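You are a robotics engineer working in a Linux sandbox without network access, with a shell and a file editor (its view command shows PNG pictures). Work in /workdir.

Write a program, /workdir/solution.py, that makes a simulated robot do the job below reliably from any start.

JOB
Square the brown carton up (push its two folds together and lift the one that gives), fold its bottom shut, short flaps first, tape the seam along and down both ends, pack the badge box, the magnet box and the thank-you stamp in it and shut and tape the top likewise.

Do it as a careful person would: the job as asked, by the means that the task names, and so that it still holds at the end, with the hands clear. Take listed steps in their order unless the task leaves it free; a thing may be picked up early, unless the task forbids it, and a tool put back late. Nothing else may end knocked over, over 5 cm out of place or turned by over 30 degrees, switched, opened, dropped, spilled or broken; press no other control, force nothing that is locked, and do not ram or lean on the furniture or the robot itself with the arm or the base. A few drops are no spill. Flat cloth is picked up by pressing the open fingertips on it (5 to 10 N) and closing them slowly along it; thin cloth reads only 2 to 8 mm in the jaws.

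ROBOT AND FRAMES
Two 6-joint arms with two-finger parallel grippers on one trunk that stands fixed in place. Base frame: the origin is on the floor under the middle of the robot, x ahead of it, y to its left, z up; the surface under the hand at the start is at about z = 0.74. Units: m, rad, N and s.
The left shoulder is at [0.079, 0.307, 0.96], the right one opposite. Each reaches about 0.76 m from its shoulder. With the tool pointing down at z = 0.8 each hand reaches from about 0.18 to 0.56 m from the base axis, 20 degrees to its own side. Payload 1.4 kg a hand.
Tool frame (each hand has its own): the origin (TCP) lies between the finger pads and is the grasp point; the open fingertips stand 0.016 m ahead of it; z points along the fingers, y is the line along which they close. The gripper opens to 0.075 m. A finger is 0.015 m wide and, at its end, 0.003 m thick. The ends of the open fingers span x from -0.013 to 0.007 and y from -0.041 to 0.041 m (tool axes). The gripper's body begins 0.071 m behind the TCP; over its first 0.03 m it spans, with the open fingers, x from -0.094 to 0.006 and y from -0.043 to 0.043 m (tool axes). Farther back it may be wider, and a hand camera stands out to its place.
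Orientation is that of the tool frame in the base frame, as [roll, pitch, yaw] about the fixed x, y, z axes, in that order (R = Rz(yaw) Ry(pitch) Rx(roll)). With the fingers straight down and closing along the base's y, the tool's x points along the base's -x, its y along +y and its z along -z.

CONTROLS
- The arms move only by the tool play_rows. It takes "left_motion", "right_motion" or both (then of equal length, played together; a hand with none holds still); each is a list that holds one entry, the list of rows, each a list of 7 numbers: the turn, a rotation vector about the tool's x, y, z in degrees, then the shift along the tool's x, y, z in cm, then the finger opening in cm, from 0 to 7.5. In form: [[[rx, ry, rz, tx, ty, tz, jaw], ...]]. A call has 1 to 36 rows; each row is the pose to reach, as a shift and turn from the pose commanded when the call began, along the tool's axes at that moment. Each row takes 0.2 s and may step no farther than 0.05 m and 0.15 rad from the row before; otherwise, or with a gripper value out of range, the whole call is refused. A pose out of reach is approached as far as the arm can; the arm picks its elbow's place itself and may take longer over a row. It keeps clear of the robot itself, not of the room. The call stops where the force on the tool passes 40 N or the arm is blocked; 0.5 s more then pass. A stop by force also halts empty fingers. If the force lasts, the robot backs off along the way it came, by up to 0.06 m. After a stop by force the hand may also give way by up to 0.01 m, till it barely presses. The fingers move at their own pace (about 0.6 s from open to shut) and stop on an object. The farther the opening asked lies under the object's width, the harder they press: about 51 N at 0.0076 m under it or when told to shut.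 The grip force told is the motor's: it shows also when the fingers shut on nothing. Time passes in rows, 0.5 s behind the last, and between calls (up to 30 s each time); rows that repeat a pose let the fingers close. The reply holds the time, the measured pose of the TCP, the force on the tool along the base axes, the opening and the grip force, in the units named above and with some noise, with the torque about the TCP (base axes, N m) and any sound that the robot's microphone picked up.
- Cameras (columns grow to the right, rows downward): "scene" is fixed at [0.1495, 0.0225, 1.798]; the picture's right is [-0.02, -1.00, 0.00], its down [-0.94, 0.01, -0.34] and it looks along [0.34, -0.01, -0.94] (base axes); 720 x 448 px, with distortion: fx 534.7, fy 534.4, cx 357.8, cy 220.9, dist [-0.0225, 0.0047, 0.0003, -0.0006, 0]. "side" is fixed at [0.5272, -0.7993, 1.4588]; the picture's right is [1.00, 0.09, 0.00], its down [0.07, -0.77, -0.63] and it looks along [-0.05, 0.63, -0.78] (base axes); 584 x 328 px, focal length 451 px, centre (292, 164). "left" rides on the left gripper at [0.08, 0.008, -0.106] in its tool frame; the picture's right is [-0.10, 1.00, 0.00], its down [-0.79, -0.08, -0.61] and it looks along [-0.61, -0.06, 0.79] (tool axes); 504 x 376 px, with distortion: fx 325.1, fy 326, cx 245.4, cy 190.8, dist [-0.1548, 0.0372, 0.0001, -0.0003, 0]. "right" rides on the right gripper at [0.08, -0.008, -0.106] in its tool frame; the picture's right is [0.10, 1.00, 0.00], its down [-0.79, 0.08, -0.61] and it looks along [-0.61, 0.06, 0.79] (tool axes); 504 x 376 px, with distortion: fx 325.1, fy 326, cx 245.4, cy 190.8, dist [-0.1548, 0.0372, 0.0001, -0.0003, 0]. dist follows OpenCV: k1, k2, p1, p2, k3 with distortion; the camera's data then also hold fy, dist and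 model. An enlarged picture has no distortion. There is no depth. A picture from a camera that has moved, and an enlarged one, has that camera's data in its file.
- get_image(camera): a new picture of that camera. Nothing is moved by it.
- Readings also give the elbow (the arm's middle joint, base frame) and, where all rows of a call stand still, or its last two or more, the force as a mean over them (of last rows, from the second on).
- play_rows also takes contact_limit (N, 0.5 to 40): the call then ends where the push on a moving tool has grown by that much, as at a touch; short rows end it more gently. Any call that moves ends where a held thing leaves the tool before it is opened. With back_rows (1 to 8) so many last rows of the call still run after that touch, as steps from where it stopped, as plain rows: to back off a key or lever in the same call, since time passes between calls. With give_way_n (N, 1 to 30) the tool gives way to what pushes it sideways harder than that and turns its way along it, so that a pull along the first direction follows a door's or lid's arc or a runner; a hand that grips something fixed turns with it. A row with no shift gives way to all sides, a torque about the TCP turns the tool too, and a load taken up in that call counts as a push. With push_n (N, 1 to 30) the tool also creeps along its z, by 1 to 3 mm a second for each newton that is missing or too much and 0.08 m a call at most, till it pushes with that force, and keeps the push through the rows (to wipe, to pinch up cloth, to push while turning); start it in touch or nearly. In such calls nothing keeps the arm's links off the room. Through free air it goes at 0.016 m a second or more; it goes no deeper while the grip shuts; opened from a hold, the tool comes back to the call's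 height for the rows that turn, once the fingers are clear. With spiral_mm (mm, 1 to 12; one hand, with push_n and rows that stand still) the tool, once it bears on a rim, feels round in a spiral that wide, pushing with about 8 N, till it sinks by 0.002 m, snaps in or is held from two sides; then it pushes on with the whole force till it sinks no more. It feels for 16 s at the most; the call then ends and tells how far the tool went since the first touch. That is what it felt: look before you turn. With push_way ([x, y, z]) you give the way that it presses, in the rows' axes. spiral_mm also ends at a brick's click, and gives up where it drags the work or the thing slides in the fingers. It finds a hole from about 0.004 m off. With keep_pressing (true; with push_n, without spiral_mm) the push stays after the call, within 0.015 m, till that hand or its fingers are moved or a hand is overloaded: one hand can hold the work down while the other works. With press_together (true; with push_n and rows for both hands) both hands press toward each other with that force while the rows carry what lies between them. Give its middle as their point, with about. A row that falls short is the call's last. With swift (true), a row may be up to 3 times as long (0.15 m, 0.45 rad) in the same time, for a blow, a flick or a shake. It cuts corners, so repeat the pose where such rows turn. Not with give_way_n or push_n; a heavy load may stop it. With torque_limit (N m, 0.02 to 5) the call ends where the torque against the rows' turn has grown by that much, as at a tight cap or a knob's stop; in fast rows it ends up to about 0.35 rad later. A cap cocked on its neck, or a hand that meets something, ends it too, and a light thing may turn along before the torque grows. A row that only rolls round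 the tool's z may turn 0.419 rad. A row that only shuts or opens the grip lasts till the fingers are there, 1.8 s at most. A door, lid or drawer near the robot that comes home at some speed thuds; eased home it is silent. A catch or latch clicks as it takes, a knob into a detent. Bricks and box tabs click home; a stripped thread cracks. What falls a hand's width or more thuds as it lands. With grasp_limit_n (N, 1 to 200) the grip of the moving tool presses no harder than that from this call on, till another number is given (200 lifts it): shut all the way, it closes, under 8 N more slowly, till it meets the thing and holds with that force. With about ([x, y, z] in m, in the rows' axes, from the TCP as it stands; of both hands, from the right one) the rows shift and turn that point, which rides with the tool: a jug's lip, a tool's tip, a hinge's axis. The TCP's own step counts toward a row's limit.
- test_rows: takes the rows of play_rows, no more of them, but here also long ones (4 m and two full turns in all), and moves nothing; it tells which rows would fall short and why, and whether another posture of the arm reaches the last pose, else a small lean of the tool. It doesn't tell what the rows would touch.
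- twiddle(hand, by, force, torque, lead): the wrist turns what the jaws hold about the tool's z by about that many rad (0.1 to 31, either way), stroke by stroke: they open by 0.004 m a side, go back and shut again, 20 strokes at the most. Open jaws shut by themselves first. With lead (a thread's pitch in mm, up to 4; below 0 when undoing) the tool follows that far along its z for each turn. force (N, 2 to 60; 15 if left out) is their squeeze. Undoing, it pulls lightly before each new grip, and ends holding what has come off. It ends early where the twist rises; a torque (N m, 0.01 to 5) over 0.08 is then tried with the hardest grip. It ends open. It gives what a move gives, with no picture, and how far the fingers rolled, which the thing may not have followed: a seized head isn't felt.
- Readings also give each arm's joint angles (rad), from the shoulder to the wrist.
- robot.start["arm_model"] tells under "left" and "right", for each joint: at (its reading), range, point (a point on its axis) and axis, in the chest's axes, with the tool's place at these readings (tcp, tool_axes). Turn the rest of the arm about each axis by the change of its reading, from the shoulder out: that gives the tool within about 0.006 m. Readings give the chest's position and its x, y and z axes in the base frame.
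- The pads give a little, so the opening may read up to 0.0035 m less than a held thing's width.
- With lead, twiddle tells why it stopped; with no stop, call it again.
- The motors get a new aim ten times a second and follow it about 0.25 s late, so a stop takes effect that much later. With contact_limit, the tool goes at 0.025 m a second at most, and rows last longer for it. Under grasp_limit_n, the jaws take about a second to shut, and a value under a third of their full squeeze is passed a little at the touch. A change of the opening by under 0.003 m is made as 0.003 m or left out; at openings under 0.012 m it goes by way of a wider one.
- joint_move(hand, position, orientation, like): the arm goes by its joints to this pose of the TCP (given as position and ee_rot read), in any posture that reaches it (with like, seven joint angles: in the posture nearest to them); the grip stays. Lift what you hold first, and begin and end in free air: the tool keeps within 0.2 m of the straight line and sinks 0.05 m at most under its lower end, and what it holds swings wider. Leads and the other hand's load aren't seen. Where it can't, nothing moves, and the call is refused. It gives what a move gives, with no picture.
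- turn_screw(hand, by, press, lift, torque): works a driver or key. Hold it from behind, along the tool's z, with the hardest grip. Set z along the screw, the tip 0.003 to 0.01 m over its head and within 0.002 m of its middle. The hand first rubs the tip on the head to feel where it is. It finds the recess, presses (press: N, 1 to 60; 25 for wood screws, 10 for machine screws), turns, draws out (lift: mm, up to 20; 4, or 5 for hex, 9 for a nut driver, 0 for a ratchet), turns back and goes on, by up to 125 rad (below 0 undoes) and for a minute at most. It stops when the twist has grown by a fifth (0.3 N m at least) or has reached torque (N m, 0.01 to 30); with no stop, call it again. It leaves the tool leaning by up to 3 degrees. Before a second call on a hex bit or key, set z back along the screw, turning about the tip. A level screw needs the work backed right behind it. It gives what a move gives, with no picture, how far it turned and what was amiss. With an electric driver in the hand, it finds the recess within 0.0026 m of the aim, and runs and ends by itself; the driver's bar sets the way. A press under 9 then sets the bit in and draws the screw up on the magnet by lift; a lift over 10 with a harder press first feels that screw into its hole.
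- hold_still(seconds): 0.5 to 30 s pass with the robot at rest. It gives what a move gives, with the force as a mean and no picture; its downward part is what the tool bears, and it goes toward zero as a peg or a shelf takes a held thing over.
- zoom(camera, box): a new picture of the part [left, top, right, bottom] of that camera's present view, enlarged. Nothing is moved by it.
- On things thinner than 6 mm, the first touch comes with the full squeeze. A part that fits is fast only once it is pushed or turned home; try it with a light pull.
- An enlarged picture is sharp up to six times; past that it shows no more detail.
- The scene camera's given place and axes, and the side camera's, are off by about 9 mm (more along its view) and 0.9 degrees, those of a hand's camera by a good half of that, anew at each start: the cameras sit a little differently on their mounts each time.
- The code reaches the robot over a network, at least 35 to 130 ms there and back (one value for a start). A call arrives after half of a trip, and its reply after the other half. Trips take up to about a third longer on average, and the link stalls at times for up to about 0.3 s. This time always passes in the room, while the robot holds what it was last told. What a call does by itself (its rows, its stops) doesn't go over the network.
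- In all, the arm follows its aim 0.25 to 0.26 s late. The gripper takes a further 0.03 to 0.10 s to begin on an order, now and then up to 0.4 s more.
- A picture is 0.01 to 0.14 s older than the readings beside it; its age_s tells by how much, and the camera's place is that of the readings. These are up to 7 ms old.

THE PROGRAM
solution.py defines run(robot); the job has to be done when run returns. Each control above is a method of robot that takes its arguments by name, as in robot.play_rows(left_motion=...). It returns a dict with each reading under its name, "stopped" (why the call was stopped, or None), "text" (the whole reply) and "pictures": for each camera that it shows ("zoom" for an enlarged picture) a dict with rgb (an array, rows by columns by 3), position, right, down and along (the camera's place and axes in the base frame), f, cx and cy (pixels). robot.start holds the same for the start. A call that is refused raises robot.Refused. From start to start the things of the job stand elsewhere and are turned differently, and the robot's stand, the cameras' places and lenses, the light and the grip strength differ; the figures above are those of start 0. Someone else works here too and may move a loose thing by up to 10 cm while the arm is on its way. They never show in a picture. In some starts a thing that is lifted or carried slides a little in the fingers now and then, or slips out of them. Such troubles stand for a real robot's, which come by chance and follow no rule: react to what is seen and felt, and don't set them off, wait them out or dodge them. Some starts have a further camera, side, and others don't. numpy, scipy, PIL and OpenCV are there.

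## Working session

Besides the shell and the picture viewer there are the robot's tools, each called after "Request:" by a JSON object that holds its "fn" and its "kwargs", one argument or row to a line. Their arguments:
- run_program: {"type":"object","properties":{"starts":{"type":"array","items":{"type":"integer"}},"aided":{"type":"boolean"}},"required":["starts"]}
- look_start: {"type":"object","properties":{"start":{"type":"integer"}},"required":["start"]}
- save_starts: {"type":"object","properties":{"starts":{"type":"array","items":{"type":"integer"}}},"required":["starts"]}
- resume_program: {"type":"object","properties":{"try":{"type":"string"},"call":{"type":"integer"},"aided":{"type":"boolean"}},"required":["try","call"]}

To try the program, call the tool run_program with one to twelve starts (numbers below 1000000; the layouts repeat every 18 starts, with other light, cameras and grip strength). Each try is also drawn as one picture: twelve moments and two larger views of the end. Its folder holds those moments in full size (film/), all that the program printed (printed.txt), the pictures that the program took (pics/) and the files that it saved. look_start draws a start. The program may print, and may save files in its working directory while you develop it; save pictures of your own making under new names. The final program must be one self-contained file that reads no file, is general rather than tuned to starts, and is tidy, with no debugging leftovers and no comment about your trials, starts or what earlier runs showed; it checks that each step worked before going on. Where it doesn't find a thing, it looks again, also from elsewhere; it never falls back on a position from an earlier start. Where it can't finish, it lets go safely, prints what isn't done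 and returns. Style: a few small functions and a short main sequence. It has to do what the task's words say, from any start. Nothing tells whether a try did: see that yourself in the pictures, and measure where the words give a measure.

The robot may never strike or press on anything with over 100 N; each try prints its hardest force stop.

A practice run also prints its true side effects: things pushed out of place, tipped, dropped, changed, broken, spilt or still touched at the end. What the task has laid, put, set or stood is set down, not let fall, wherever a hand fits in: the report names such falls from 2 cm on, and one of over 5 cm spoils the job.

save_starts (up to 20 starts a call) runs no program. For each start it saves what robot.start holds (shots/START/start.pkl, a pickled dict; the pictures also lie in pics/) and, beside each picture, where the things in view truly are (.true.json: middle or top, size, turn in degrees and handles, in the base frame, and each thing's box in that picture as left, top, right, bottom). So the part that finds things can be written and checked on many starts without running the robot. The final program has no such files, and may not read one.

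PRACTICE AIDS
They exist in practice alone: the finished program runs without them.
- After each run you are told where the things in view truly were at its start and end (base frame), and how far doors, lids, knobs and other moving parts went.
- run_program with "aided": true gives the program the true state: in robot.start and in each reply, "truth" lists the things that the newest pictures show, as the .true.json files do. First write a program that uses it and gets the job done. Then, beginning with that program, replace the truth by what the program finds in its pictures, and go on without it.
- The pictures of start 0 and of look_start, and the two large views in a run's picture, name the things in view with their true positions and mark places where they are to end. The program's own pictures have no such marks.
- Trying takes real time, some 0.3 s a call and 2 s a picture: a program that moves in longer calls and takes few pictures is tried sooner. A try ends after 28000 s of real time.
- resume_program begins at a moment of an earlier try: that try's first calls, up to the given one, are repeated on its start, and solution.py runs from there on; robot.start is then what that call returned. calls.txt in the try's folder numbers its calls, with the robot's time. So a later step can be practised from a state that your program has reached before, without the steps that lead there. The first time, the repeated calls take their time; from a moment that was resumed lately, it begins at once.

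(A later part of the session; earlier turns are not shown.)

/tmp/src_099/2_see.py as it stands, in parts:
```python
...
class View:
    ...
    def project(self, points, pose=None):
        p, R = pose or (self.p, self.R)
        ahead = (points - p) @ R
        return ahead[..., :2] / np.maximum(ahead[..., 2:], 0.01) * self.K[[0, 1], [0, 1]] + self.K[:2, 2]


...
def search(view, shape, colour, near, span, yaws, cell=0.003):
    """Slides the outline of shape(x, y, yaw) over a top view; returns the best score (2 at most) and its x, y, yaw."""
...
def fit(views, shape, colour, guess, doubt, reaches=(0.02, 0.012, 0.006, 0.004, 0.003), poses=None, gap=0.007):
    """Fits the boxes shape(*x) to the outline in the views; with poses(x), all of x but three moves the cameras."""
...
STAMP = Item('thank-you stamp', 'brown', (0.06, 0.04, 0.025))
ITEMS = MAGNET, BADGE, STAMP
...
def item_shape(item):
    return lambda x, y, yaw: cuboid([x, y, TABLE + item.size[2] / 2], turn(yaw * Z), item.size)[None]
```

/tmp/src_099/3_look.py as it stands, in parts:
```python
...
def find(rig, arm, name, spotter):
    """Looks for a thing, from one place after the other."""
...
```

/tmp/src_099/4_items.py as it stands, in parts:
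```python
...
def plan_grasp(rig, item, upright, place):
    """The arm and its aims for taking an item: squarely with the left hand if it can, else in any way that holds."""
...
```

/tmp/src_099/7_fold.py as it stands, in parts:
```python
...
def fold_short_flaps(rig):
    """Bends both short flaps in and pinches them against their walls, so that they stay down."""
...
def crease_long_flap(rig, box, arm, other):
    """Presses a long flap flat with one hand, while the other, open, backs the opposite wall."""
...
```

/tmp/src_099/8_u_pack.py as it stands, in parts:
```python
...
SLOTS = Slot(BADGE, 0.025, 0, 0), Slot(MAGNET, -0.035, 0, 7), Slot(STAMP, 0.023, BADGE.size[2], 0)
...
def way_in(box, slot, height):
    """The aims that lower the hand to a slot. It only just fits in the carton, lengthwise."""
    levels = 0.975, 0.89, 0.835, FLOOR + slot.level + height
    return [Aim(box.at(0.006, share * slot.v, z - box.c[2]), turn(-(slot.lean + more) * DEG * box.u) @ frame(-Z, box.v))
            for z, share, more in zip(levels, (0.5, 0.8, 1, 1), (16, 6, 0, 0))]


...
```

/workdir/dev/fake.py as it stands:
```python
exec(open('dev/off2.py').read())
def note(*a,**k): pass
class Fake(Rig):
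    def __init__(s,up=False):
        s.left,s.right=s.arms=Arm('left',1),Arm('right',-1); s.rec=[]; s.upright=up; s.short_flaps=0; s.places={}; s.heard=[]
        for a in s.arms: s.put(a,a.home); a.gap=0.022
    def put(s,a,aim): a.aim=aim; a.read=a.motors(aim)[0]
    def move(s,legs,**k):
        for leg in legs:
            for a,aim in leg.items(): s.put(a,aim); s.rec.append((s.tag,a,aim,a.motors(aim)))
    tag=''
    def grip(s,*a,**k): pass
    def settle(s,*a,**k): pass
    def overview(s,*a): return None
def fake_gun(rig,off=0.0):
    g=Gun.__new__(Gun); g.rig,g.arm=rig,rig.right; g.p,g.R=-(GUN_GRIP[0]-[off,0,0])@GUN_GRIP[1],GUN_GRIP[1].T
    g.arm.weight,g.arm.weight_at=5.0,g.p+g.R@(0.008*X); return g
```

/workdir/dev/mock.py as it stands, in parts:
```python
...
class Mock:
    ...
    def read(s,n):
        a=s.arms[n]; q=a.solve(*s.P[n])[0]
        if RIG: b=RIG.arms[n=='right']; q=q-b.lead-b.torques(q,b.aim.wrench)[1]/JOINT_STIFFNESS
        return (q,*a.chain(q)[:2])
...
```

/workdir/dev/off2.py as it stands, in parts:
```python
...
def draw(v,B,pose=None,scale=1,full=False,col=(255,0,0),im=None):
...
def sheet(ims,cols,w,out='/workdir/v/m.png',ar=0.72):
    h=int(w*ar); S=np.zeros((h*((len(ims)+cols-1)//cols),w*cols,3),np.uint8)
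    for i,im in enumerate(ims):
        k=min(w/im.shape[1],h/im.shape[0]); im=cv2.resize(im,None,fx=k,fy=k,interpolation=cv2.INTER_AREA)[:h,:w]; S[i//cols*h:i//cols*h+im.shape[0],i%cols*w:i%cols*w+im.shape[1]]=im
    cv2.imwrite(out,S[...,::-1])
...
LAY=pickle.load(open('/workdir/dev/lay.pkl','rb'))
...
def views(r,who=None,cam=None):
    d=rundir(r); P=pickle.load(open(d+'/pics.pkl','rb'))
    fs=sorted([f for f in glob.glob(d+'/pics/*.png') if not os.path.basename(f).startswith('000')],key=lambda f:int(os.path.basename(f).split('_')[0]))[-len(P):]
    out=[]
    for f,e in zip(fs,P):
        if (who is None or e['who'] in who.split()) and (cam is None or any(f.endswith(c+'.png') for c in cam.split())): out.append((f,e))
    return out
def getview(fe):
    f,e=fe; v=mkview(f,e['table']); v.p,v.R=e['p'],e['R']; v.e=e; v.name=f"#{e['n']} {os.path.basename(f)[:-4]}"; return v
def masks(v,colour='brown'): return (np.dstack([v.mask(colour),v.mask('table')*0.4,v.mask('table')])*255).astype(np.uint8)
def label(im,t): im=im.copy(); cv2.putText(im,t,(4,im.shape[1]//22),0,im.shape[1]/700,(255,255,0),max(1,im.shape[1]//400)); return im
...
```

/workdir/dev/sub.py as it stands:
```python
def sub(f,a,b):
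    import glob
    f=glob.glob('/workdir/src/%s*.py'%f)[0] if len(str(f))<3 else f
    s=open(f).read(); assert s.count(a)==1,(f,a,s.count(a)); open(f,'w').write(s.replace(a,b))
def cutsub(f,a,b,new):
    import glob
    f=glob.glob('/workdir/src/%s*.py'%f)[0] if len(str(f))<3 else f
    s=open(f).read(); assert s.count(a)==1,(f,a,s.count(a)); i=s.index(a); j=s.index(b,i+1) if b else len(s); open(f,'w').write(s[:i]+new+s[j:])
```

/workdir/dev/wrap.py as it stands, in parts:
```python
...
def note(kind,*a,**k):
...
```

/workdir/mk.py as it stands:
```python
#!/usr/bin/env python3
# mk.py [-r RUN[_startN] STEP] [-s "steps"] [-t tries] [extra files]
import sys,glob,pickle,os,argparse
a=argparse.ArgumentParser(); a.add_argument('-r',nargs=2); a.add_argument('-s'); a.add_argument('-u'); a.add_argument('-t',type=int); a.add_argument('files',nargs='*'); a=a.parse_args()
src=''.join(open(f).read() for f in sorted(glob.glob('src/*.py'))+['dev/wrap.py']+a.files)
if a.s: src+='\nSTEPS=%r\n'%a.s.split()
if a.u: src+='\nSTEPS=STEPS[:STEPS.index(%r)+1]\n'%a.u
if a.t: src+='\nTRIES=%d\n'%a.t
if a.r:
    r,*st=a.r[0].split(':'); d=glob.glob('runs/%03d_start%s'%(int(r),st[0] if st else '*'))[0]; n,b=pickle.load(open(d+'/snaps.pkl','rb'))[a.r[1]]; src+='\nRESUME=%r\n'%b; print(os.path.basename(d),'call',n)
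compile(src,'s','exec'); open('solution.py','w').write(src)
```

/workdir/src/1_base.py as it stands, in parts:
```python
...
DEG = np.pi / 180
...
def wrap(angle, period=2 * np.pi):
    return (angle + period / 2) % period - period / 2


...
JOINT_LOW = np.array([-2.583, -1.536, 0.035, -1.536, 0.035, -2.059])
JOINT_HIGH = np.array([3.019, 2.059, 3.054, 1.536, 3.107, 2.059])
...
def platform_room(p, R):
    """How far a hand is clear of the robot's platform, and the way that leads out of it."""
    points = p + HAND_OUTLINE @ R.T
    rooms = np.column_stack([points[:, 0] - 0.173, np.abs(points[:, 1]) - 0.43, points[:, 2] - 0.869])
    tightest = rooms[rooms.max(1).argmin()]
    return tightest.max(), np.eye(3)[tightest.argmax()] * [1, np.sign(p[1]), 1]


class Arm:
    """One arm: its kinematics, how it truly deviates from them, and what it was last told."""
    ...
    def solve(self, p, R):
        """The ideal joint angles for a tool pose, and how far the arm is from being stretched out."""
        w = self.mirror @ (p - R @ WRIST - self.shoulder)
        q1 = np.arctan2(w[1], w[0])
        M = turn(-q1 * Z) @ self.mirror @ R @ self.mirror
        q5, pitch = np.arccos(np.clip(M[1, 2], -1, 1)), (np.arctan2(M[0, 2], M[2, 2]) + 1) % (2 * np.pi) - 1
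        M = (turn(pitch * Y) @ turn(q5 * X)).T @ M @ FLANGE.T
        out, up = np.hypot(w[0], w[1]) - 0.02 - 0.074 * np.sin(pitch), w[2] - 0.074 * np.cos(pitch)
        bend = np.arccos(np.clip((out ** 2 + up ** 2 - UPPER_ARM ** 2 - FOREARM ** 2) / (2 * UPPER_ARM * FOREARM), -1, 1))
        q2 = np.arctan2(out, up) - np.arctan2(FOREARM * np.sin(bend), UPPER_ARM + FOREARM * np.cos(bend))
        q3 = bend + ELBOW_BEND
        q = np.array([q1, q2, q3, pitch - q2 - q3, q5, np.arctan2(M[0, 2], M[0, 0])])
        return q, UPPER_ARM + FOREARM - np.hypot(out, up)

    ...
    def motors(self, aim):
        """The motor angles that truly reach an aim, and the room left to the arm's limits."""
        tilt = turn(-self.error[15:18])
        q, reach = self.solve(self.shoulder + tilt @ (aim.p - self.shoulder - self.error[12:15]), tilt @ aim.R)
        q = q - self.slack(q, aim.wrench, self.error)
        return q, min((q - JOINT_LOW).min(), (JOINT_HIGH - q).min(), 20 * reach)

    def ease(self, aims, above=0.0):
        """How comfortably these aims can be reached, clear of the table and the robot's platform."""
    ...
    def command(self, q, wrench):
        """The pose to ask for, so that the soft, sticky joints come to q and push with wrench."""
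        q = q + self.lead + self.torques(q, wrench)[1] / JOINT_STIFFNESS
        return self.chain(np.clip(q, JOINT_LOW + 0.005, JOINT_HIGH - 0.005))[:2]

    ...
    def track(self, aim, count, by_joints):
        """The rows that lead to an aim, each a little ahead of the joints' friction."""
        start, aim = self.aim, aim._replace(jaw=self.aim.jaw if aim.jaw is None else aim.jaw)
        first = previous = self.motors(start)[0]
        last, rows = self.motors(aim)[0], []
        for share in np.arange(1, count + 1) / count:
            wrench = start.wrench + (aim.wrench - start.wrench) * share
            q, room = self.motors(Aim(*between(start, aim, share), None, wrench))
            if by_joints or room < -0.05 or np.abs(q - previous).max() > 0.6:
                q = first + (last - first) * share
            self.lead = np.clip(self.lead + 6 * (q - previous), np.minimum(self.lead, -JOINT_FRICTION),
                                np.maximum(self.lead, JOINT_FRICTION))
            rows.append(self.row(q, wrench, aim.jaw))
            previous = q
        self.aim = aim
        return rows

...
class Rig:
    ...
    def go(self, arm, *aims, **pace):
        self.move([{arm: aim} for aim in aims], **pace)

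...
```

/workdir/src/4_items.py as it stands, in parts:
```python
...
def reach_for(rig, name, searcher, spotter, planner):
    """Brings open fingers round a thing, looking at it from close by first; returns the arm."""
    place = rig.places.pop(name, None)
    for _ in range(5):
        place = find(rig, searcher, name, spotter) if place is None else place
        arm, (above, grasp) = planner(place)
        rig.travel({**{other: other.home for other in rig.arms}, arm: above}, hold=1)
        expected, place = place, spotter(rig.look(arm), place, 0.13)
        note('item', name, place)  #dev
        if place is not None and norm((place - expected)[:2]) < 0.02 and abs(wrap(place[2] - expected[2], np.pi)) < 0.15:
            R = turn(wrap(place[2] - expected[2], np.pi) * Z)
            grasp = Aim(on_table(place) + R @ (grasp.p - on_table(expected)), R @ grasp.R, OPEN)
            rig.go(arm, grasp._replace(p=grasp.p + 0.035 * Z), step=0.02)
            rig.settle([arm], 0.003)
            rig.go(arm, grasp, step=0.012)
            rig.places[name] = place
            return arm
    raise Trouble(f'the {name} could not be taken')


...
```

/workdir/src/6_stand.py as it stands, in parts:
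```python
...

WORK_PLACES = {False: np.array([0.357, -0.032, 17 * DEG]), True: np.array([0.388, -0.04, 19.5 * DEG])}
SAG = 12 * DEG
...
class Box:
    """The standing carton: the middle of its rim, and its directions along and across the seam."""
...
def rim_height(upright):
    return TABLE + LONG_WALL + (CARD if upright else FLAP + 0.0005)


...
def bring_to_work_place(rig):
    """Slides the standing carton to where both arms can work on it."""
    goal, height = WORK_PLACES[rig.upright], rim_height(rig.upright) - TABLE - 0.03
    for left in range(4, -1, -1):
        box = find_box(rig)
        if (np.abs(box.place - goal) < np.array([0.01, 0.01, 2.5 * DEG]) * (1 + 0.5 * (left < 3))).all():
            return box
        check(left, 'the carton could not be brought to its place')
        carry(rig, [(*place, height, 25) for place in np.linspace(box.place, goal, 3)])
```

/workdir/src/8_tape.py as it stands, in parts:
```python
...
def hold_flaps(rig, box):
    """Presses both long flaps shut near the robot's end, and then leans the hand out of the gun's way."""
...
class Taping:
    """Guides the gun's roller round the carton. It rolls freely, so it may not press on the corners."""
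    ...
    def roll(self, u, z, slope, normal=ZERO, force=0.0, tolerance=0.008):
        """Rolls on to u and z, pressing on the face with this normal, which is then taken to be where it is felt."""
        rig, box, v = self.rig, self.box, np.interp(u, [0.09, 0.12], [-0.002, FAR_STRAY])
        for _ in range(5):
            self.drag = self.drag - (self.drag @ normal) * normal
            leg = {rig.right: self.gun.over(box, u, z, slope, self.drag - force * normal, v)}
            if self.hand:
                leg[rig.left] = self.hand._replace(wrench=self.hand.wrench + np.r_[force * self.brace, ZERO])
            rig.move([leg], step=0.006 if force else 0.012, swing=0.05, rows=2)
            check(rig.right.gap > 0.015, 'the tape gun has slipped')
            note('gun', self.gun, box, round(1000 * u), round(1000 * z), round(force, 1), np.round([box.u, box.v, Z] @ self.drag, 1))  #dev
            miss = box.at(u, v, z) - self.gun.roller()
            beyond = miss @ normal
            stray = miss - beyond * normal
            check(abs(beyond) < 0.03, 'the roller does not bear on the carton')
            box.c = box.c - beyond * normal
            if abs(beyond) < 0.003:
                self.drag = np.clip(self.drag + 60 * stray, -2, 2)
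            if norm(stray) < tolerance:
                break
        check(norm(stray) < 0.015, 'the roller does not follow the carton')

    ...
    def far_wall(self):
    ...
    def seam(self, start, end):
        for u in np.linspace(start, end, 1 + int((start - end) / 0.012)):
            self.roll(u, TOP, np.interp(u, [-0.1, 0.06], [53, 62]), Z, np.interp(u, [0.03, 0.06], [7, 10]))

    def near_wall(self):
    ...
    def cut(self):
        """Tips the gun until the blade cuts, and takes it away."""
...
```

```bash
cd /workdir && cat > /tmp/t5.py <<'E'
exec(open('dev/off2.py').read())
V=[getview(x) for x in views(104,'reach_for')]
ims=[]
for v in V[2:5]:
    ims+= [label(v.rgb,v.name)]
    sc,pl=search(v,item_shape(STAMP),'brown',np.array([0.51,0.01]),0.13,np.arange(-90,90,10)*DEG)
    f=fit([v],item_shape(STAMP),'brown',pl,[0.01,0.01,0.15],(0.012, 0.008, 0.005, 0.003), gap=0.005); print(sc,pl,f)
for v in V[2:5]: ims+=[masks(v)]
sheet(ims,3,500,ar=0.75)
E
python3 /tmp/t5.py
```

```text
1.5598719120025635 [0.543 0.097 1.222] Fit(x=array([0.544, 0.094, 1.169]), doubt=array([0.001, 0.   , 0.029]), seen=0.72, matched=0.75)
1.083949327468872 [ 0.534 -0.038  1.396] Fit(x=array([ 0.537, -0.046,  1.343]), doubt=array([0.003, 0.002, 0.117]), seen=0.22, matched=0.7333333333333333)
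1.093325138092041 [ 0.522 -0.026  1.396] Fit(x=array([ 0.523, -0.027,  1.503]), doubt=array([0.001, 0.002, 0.042]), seen=0.28, matched=0.8235294117647058)
```

View /workdir/v/m.png

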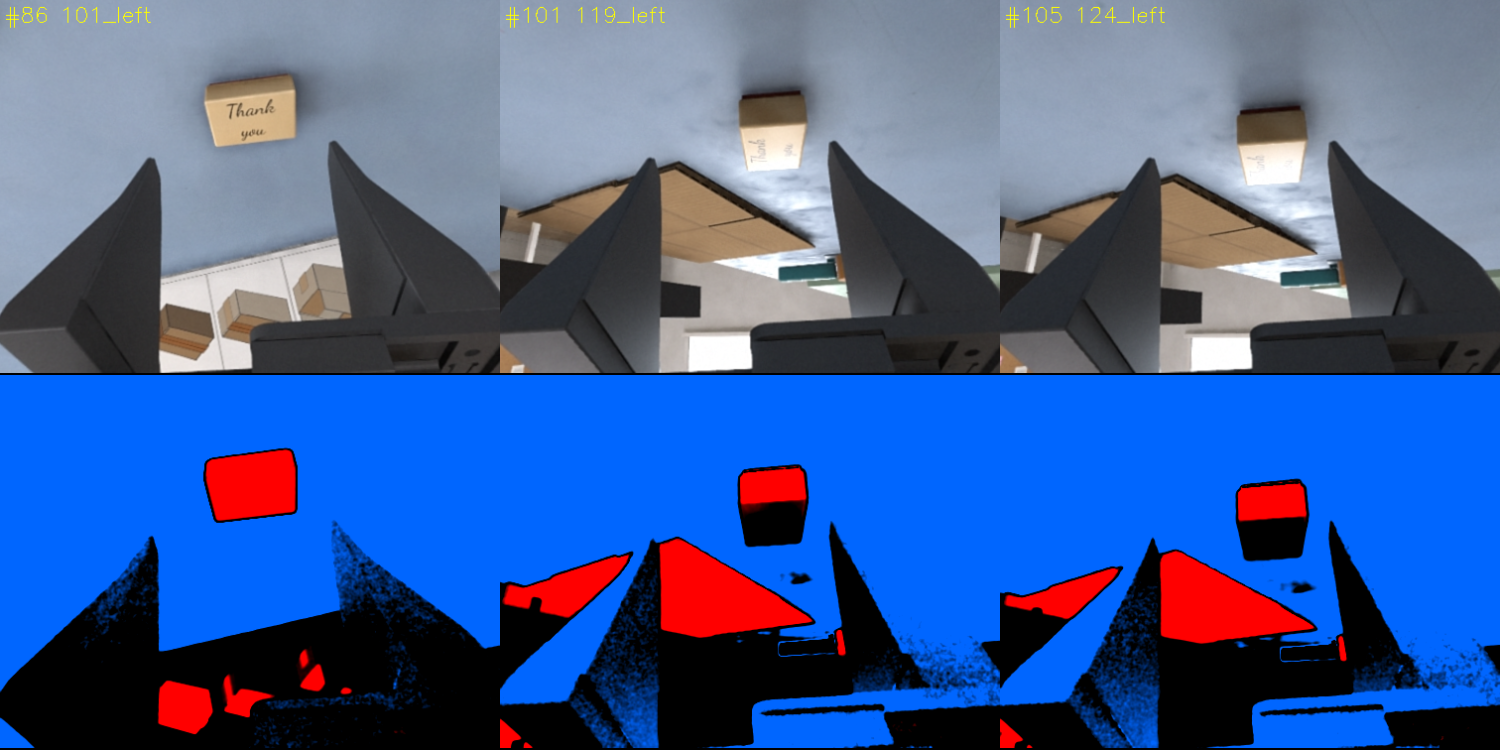

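```bash
cd /workdir && cat > /tmp/t5.py <<'E'
exec(open('dev/off2.py').read())
V=[getview(x) for x in views(104,'reach_for')]
ims=[]
for v in V[2:5]:
    t=v.e['T']['thank-you stamp']; g,gp=v.e['gauge']; c=np.array(t['centre'])+[g[0],g[1],0]
    print(t['centre'],t['yaw'],v.p,v.R[:,2])
    ims+= [label(draw(v,item_shape(STAMP)(c[0],c[1],t['yaw']*DEG),full=True),v.name)]
    px=v.project(c+[0,0,0.0125]).astype(int); print(v.warm[px[1],px[0]],v.green[px[1],px[0]],v.light[px[1],px[0]])
sheet(ims,3,500,ar=0.75)
E
python3 /tmp/t5.py
```

```text
[0.556, 0.092, 0.752] 66.0 [0.421 0.154 0.949] [ 0.646 -0.365 -0.67 ]
0.6476733 0.06902075 183.56012
[0.517, 0.008, 0.752] 68.0 [0.593 0.179 0.901] [-0.367 -0.845 -0.388]
0.021295607 0.0038167043 170.54604
[0.517, 0.008, 0.752] 68.0 [0.588 0.181 0.88 ] [-0.388 -0.837 -0.386]
0.03842978 0.0018219799 158.52202
```

View /workdir/v/m.png

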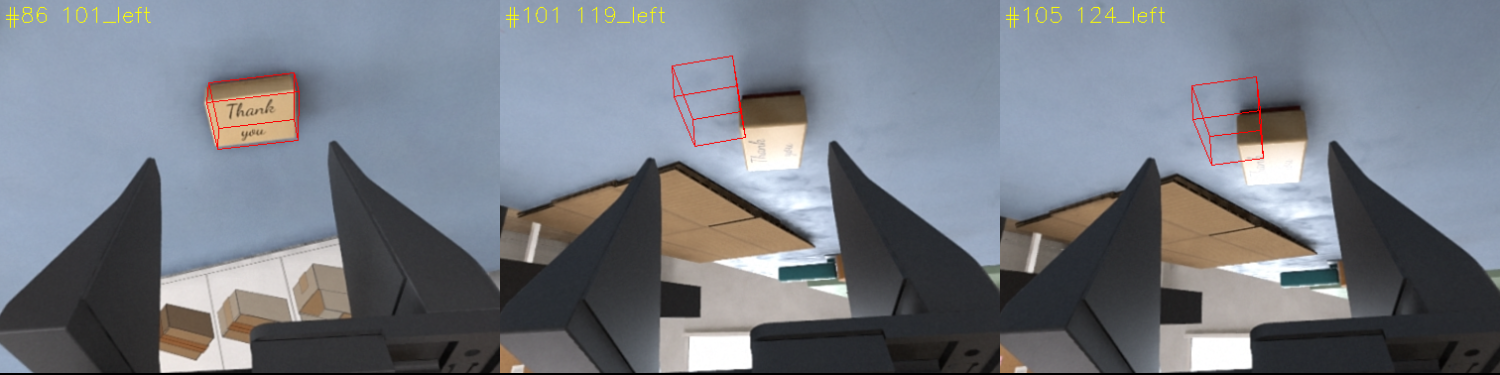

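```bash
cd /workdir && cat > /tmp/t6.py <<'E'
exec(open('dev/fake.py').read())
import sys
M=float(sys.argv[1])
_s=Arm.solve
def solve(s,p,R):
    q,r=_s(s,p,R); return q,r-M
Arm.solve=solve
rig=Fake()
for k in range(18):
    out=''
    for item in ITEMS:
        t=LAY[k][item.name]; place=np.r_[t['centre'][:2],wrap(t['yaw']*DEG,np.pi)]
        try:
            arm,plan=plan_grasp(rig,item,False,place); plan=plan+[plan[1]._replace(p=plan[1].p+0.035*Z)]
            out+=f" | {place[:2]} {arm.name[0]} q3 {[int(arm.motors(a)[0][2]/DEG) for a in plan]} ease {arm.ease(plan):.2f} lean {np.degrees(np.arccos(-plan[1].R[2,2])):.0f}"
        except Trouble as e: out+=f" | {place[:2]} NONE"
    print(k,out)
E
python3 /tmp/t6.py 0; python3 /tmp/t6.py 0.01
```

```text
0  | [ 0.606 -0.003] l q3 [37, 29, 25] ease 0.06 lean 52 | [0.318 0.043] l q3 [96, 100, 98] ease 0.38 lean 0 | [ 0.43  -0.009] l q3 [54, 64, 62] ease 0.27 lean 0
1  | [0.373 0.115] l q3 [98, 104, 102] ease 0.56 lean 0 | [0.262 0.081] l q3 [99, 104, 103] ease 0.16 lean 10 | [ 0.578 -0.041] l q3 [76, 44, 42] ease 0.32 lean 40
2  | [0.398 0.148] l q3 [95, 99, 97] ease 0.54 lean 0 | [0.228 0.263] l q3 [136, 144, 142] ease 0.15 lean 10 | [0.436 0.236] l q3 [89, 89, 87] ease 0.53 lean 0
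3  | [ 0.536 -0.042] l q3 [80, 52, 49] ease 0.51 lean 30 | [ 0.222 -0.019] l q3 [89, 95, 93] ease 0.17 lean 10 | [0.417 0.077] l q3 [75, 74, 72] ease 0.43 lean 0
4  | [0.347 0.152] l q3 [106, 108, 106] ease 0.61 lean 0 | [0.528 0.114] l q3 [63, 51, 48] ease 0.48 lean 10 | [0.393 0.279] l q3 [109, 116, 114] ease 0.59 lean 0
5  | [0.428 0.013] l q3 [56, 60, 58] ease 0.27 lean 0 | [0.568 0.063] l q3 [60, 36, 30] ease 0.12 lean 20 | [ 0.595 -0.097] l q3 [93, 54, 54] ease 0.17 lean 52
6  | [0.387 0.064] l q3 [82, 83, 81] ease 0.46 lean 0 | [0.285 0.066] l q3 [113, 124, 122] ease 0.14 lean 0 | [0.496 0.074] l q3 [48, 61, 58] ease 0.23 lean 0
7  | [0.32  0.097] l q3 [105, 109, 107] ease 0.60 lean 0 | [0.475 0.119] l q3 [68, 76, 74] ease 0.38 lean 0 | [0.527 0.254] l q3 [51, 50, 47] ease 0.25 lean 0
8  | [0.332 0.185] l q3 [113, 116, 113] ease 0.52 lean 0 | [0.437 0.274] l q3 [90, 90, 88] ease 0.53 lean 0 | [0.47  0.141] l q3 [66, 64, 62] ease 0.37 lean 0
9  | [0.422 0.069] l q3 [79, 90, 88] ease 0.30 lean 0 | [0.369 0.185] l q3 [111, 121, 119] ease 0.28 lean 0 | [0.566 0.084] l q3 [68, 47, 43] ease 0.36 lean 20
10  | [0.365 0.293] l q3 [115, 122, 120] ease 0.64 lean 0 | [0.246 0.251] l q3 [141, 152, 149] ease 0.25 lean 0 | [0.577 0.172] l q3 [72, 56, 53] ease 0.64 lean 20
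11  | [0.463 0.123] l q3 [73, 83, 81] ease 0.40 lean 0 | [0.312 0.106] l q3 [108, 111, 109] ease 0.63 lean 0 | [0.556 0.092] l q3 [76, 57, 54] ease 0.65 lean 20
12  | [0.451 0.061] l q3 [60, 64, 62] ease 0.31 lean 0 | [0.31  0.207] l q3 [122, 127, 125] ease 0.39 lean 0 | [0.601 0.12 ] l q3 [67, 48, 45] ease 0.41 lean 30
13  | [0.428 0.133] l q3 [80, 80, 77] ease 0.45 lean 0 | [0.316 0.066] l q3 [107, 118, 116] ease 0.15 lean 0 | [0.549 0.076] l q3 [75, 56, 53] ease 0.62 lean 20
14  | [0.436 0.163] l q3 [85, 90, 88] ease 0.48 lean 0 | [ 0.451 -0.01 ] l q3 [66, 54, 51] ease 0.54 lean 10 | [0.701 0.06 ] l q3 [86, 40, 40] ease 0.17 lean 52
15  | [0.611 0.204] l q3 [59, 36, 30] ease 0.11 lean 20 | [0.413 0.148] l q3 [95, 104, 102] ease 0.34 lean 0 | [0.498 0.107] l q3 [57, 68, 66] ease 0.30 lean 0
16  | [0.292 0.034] l q3 [99, 103, 101] ease 0.17 lean 0 | [ 0.366 -0.077] l q3 [39, 38, 33] ease 0.15 lean 0 | [ 0.272 -0.066] l q3 [81, 89, 87] ease 0.13 lean 0
17  | [0.327 0.009] l q3 [85, 87, 85] ease 0.48 lean 0 | [0.206 0.041] l q3 [100, 106, 105] ease 0.15 lean 10 | [0.327 0.112] l q3 [106, 107, 105] ease 0.63 lean 0
0  | [ 0.606 -0.003] r q3 [74, 42, 39] ease 0.08 lean 40 | [0.318 0.043] l q3 [96, 100, 98] ease 0.38 lean 0 | [ 0.43  -0.009] l q3 [54, 64, 62] ease 0.27 lean 0
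1  | [0.373 0.115] l q3 [98, 104, 102] ease 0.56 lean 0 | [0.262 0.081] l q3 [99, 104, 103] ease 0.16 lean 10 | [ 0.578 -0.041] l q3 [76, 44, 42] ease 0.14 lean 40
2  | [0.398 0.148] l q3 [95, 99, 97] ease 0.54 lean 0 | [0.228 0.263] l q3 [136, 144, 142] ease 0.15 lean 10 | [0.436 0.236] l q3 [89, 89, 87] ease 0.53 lean 0
3  | [ 0.536 -0.042] l q3 [80, 52, 49] ease 0.31 lean 30 | [ 0.222 -0.019] l q3 [89, 95, 93] ease 0.17 lean 10 | [0.417 0.077] l q3 [75, 74, 72] ease 0.43 lean 0
4  | [0.347 0.152] l q3 [106, 108, 106] ease 0.61 lean 0 | [0.528 0.114] l q3 [63, 51, 48] ease 0.28 lean 10 | [0.393 0.279] l q3 [109, 116, 114] ease 0.59 lean 0
5  | [0.428 0.013] l q3 [56, 60, 58] ease 0.27 lean 0 | [0.568 0.063] l q3 [83, 62, 60] ease 0.53 lean 30 | [ 0.595 -0.097] l q3 [93, 54, 54] ease 0.17 lean 52
6  | [0.387 0.064] l q3 [82, 83, 81] ease 0.46 lean 0 | [0.285 0.066] l q3 [113, 124, 122] ease 0.14 lean 0 | [0.496 0.074] l q3 [48, 61, 58] ease 0.23 lean 0
7  | [0.32  0.097] l q3 [105, 109, 107] ease 0.60 lean 0 | [0.475 0.119] l q3 [68, 76, 74] ease 0.38 lean 0 | [0.527 0.254] l q3 [51, 50, 47] ease 0.25 lean 0
8  | [0.332 0.185] l q3 [113, 116, 113] ease 0.52 lean 0 | [0.437 0.274] l q3 [90, 90, 88] ease 0.53 lean 0 | [0.47  0.141] l q3 [66, 64, 62] ease 0.37 lean 0
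9  | [0.422 0.069] l q3 [79, 90, 88] ease 0.30 lean 0 | [0.369 0.185] l q3 [111, 121, 119] ease 0.28 lean 0 | [0.566 0.084] l q3 [68, 47, 43] ease 0.16 lean 20
10  | [0.365 0.293] l q3 [115, 122, 120] ease 0.64 lean 0 | [0.246 0.251] l q3 [141, 152, 149] ease 0.25 lean 0 | [0.577 0.172] l q3 [72, 56, 53] ease 0.44 lean 20
11  | [0.463 0.123] l q3 [73, 83, 81] ease 0.40 lean 0 | [0.312 0.106] l q3 [108, 111, 109] ease 0.63 lean 0 | [0.556 0.092] l q3 [76, 57, 54] ease 0.45 lean 20
12  | [0.451 0.061] l q3 [60, 64, 62] ease 0.31 lean 0 | [0.31  0.207] l q3 [122, 127, 125] ease 0.39 lean 0 | [0.601 0.12 ] l q3 [67, 48, 45] ease 0.21 lean 30
13  | [0.428 0.133] l q3 [80, 80, 77] ease 0.45 lean 0 | [0.316 0.066] l q3 [107, 118, 116] ease 0.15 lean 0 | [0.549 0.076] l q3 [75, 56, 53] ease 0.42 lean 20
14  | [0.436 0.163] l q3 [85, 90, 88] ease 0.48 lean 0 | [ 0.451 -0.01 ] l q3 [66, 54, 51] ease 0.37 lean 10 | [0.701 0.06 ] l q3 [86, 40, 40] ease 0.08 lean 52
15  | [0.611 0.204] l q3 [82, 62, 60] ease 0.57 lean 30 | [0.413 0.148] l q3 [95, 104, 102] ease 0.34 lean 0 | [0.498 0.107] l q3 [57, 68, 66] ease 0.30 lean 0
16  | [0.292 0.034] l q3 [99, 103, 101] ease 0.17 lean 0 | [ 0.366 -0.077] l q3 [68, 62, 59] ease 0.52 lean 10 | [ 0.272 -0.066] l q3 [81, 89, 87] ease 0.13 lean 0
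17  | [0.327 0.009] l q3 [85, 87, 85] ease 0.48 lean 0 | [0.206 0.041] l q3 [100, 106, 105] ease 0.15 lean 10 | [0.327 0.112] l q3 [106, 107, 105] ease 0.63 lean 0
```

```bash
cd /workdir && python3 - <<'E'
exec(open('dev/sub.py').read())
sub(1,"""The ideal joint angles for a tool pose, and how far the arm is from being stretched out.""","""The ideal joint angles for a tool pose, and how far the arm is from full stretch, where it shakes.""")
sub(1,"(JOINT_HIGH - q).min(), 20 * reach)","(JOINT_HIGH - q).min(), 20 * (reach - 0.009))")
sub(1,"if by_joints or room < -0.05 or","if by_joints or room < -0.05 or")
sub(6,"True: np.array([0.388, -0.04, 19.5 * DEG])","True: np.array([0.385, -0.04, 19.5 * DEG])")
sub(6,"np.array([0.01, 0.01, 2.5 * DEG])","np.array([0.008, 0.01, 2.5 * DEG])")
sub(4,"""    for _ in range(5):
        place = find(rig, searcher""","""    for looks in range(5):
        place = find(rig, searcher""")
sub(4,"""        note('item', name, place)  #dev
""","""        note('item', name, place)  #dev
        if place is None and looks:
            place = expected  # Glare can hide it from close by, though it was just seen there.
""")
E
grep -n "room\b" src/1_base.py | head -20; grep -n "ease(" src/*.py | cut -c1-170
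```

```text
101:def platform_room(p, R):
173:        """The motor angles that truly reach an aim, and the room left to the arm's limits."""
183:            q, room = self.motors(aim)
185:            rooms += [room, 8 * platform_room(*self.command(q, aim.wrench))[0], 8 * (lowest - TABLE - above)]
213:        room, way_out = platform_room(p, R)
214:        return p - min(room, 0) * way_out, R, jaw
228:            q, room = self.motors(Aim(*between(start, aim, share), None, wrench))
229:            if by_joints or room < -0.05 or np.abs(q - previous).max() > 0.6:
src/1_base.py:179:    def ease(self, aims, above=0.0):
src/1_base.py:192:            ease = self.ease(plan, above)
src/3_look.py:24:                and aim.p[0] > 0.22 and norm((aim.p - arm.shoulder)[:2]) > 0.2 and arm.ease([aim]) > 0.1:
src/5_square.py:21:    tilts = {arm: max((20, 28, 36, 44), key=lambda tilt: min(0.1, arm.ease([finger(arm, tilt, 0, 0.011, 3.5)])))
src/8_u_pack.py:41:    check(arm.ease(way) > -0.15, 'the carton is out of reach')
```

```bash
cd /workdir && cat > dev/reach_all.py <<'E'
exec(open('dev/fake.py').read())
def report(rig,name):
    out=name.ljust(12)
    for a in rig.arms:
        Q=[(m[0],m[1],aim) for t,b,aim,m in rig.rec if b is a]
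        if Q:
            q=np.array([x[0] for x in Q]); lim=np.minimum(q-JOINT_LOW,JOINT_HIGH-q); i=np.unravel_index(lim.argmin(),lim.shape)
            out+=f" {a.name[0]} q3 {q[:,2].min()/DEG:.0f} J{i[1]+1} {lim.min()/DEG:.0f} plat {1000*min(platform_room(*a.command(x[0],x[2].wrench))[0] for x in Q):.0f}"
    rig.rec=[]; return out
def short_flap_light(*a): return np.array([1,1.])
for up in (False,True):
  for d in ([0,0,0],[0.012,-0.012,0],[-0.012,0.012,0],[0.012,0.012,0],[-0.012,-0.012,0]):
    rig=Fake(up); box=Box(WORK_PLACES[up]+d,rim_height(up),(45,45)); bring_to_work_place=find_box=lambda rig:box; follow_box=lambda r,b:b
    L=[]
    fold_short_flaps(rig); L.append(report(rig,'short'))
    crease_long_flap(rig,box,*rig.arms); crease_long_flap(rig,box,*rig.arms[::-1]); L.append(report(rig,'long'))
    hold_flaps(rig,box); L.append(report(rig,'hold'))
    g=fake_gun(rig); g.twist=4*DEG; t=Taping(rig,g,box); t.far_wall(); L.append(report(rig,'far'))
    t.seam(0.1,-0.09); t.near_wall(); t.cut(); L.append(report(rig,'near tw%d'%round(g.twist/DEG)))
    if up:
        rig.right.weight=0
        for slot in SLOTS: rig.go(rig.left,*way_in(box,slot,0.025))
        L.append(report(rig,'pack'))
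    print(up,d,' |'.join(' '.join(l.split()) for l in L))
E
python3 dev/reach_all.py
```

```text
False [0, 0, 0] short l q3 44 J4 23 plat 196 r q3 108 J4 24 plat 91 |long l q3 88 J4 27 plat 93 r q3 86 J4 9 plat 125 |hold l q3 47 J4 2 plat 32 |far l q3 123 J3 52 plat 32 r q3 48 J6 17 plat 222 |near tw0 l q3 65 J4 28 plat 86 r q3 91 J3 10 plat 133
False [0.012, -0.012, 0] short l q3 28 J4 17 plat 208 r q3 106 J4 20 plat 91 |long l q3 83 J4 26 plat 105 r q3 82 J4 5 plat 129 |hold l q3 35 J4 -3 plat 30 |far l q3 119 J3 56 plat 29 r q3 39 J4 15 plat 234 |near tw0 l q3 58 J4 25 plat 83 r q3 88 J3 12 plat 126
False [-0.012, 0.012, 0] short l q3 54 J4 27 plat 184 r q3 110 J4 27 plat 90 |long l q3 93 J4 26 plat 86 r q3 90 J4 12 plat 113 |hold l q3 56 J4 5 plat 35 |far l q3 127 J3 48 plat 34 r q3 54 J6 14 plat 214 |near tw0 l q3 72 J4 30 plat 89 r q3 94 J2 7 plat 138
False [0.012, 0.012, 0] short l q3 38 J4 20 plat 208 r q3 105 J4 25 plat 90 |long l q3 89 J4 27 plat 105 r q3 82 J4 9 plat 128 |hold l q3 49 J4 3 plat 33 |far l q3 124 J3 51 plat 32 r q3 37 J6 16 plat 234 |near tw0 l q3 65 J4 28 plat 86 r q3 87 J3 9 plat 137
False [-0.012, -0.012, 0] short l q3 48 J4 26 plat 184 r q3 111 J4 22 plat 89 |long l q3 87 J4 26 plat 86 r q3 90 J4 8 plat 113 |hold l q3 45 J4 -0 plat 32 |far l q3 122 J3 53 plat 31 r q3 56 J6 19 plat 213 |near tw0 l q3 65 J4 27 plat 86 r q3 94 J2 8 plat 127
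True [0, 0, 0] short l q3 53 J4 37 plat 217 r q3 116 J4 32 plat 54 |long l q3 93 J3 34 plat 105 r q3 83 J6 8 plat 123 |hold l q3 60 J4 17 plat -3 |far l q3 125 J3 50 plat -3 r q3 40 J4 22 plat 211 |near tw3 l q3 73 J4 41 plat 74 r q3 95 J3 5 plat 60 |pack l q3 50 J4 18 plat 115
True [0.012, -0.012, 0] short l q3 42 J4 33 plat 229 r q3 113 J4 28 plat 54 |long l q3 87 J3 38 plat 114 r q3 78 J6 5 plat 135 |hold l q3 51 J4 13 plat 8 |far l q3 121 J3 54 plat 8 r q3 26 J4 13 plat 213 |near tw0 l q3 65 J4 38 plat 86 r q3 91 J3 6 plat 60 |pack l q3 35 J4 14 plat 127
True [-0.012, 0.012, 0] short l q3 62 J4 41 plat 205 r q3 118 J4 36 plat 48 |long l q3 98 J3 30 plat 99 r q3 87 J6 10 plat 111 |hold l q3 67 J4 20 plat -14 |far l q3 129 J3 46 plat -14 r q3 49 J6 20 plat 211 |near tw6 l q3 79 J4 43 plat 62 r q3 98 J3 5 plat 60 |pack l q3 60 J4 20 plat 103
True [0.012, 0.012, 0] short l q3 49 J4 35 plat 229 r q3 113 J4 33 plat 53 |long l q3 93 J3 36 plat 115 r q3 78 J6 10 plat 135 |hold l q3 61 J4 18 plat 6 |far l q3 126 J3 49 plat 6 r q3 22 J4 14 plat 214 |near tw3 l q3 72 J4 41 plat 85 r q3 91 J3 5 plat 63 |pack l q3 49 J4 17 plat 126
True [-0.012, -0.012, 0] short l q3 57 J4 40 plat 205 r q3 119 J4 30 plat 47 |long l q3 92 J3 32 plat 99 r q3 87 J6 5 plat 111 |hold l q3 58 J4 15 plat -11 |far l q3 124 J3 51 plat -11 r q3 50 J6 25 plat 210 |near tw2 l q3 72 J4 40 plat 64 r q3 98 J3 6 plat 52 |pack l q3 50 J4 18 plat 103
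```

```bash
cd /workdir && ./mk.py && cp -r src /tmp/src_105
```

```text
(no output)
```

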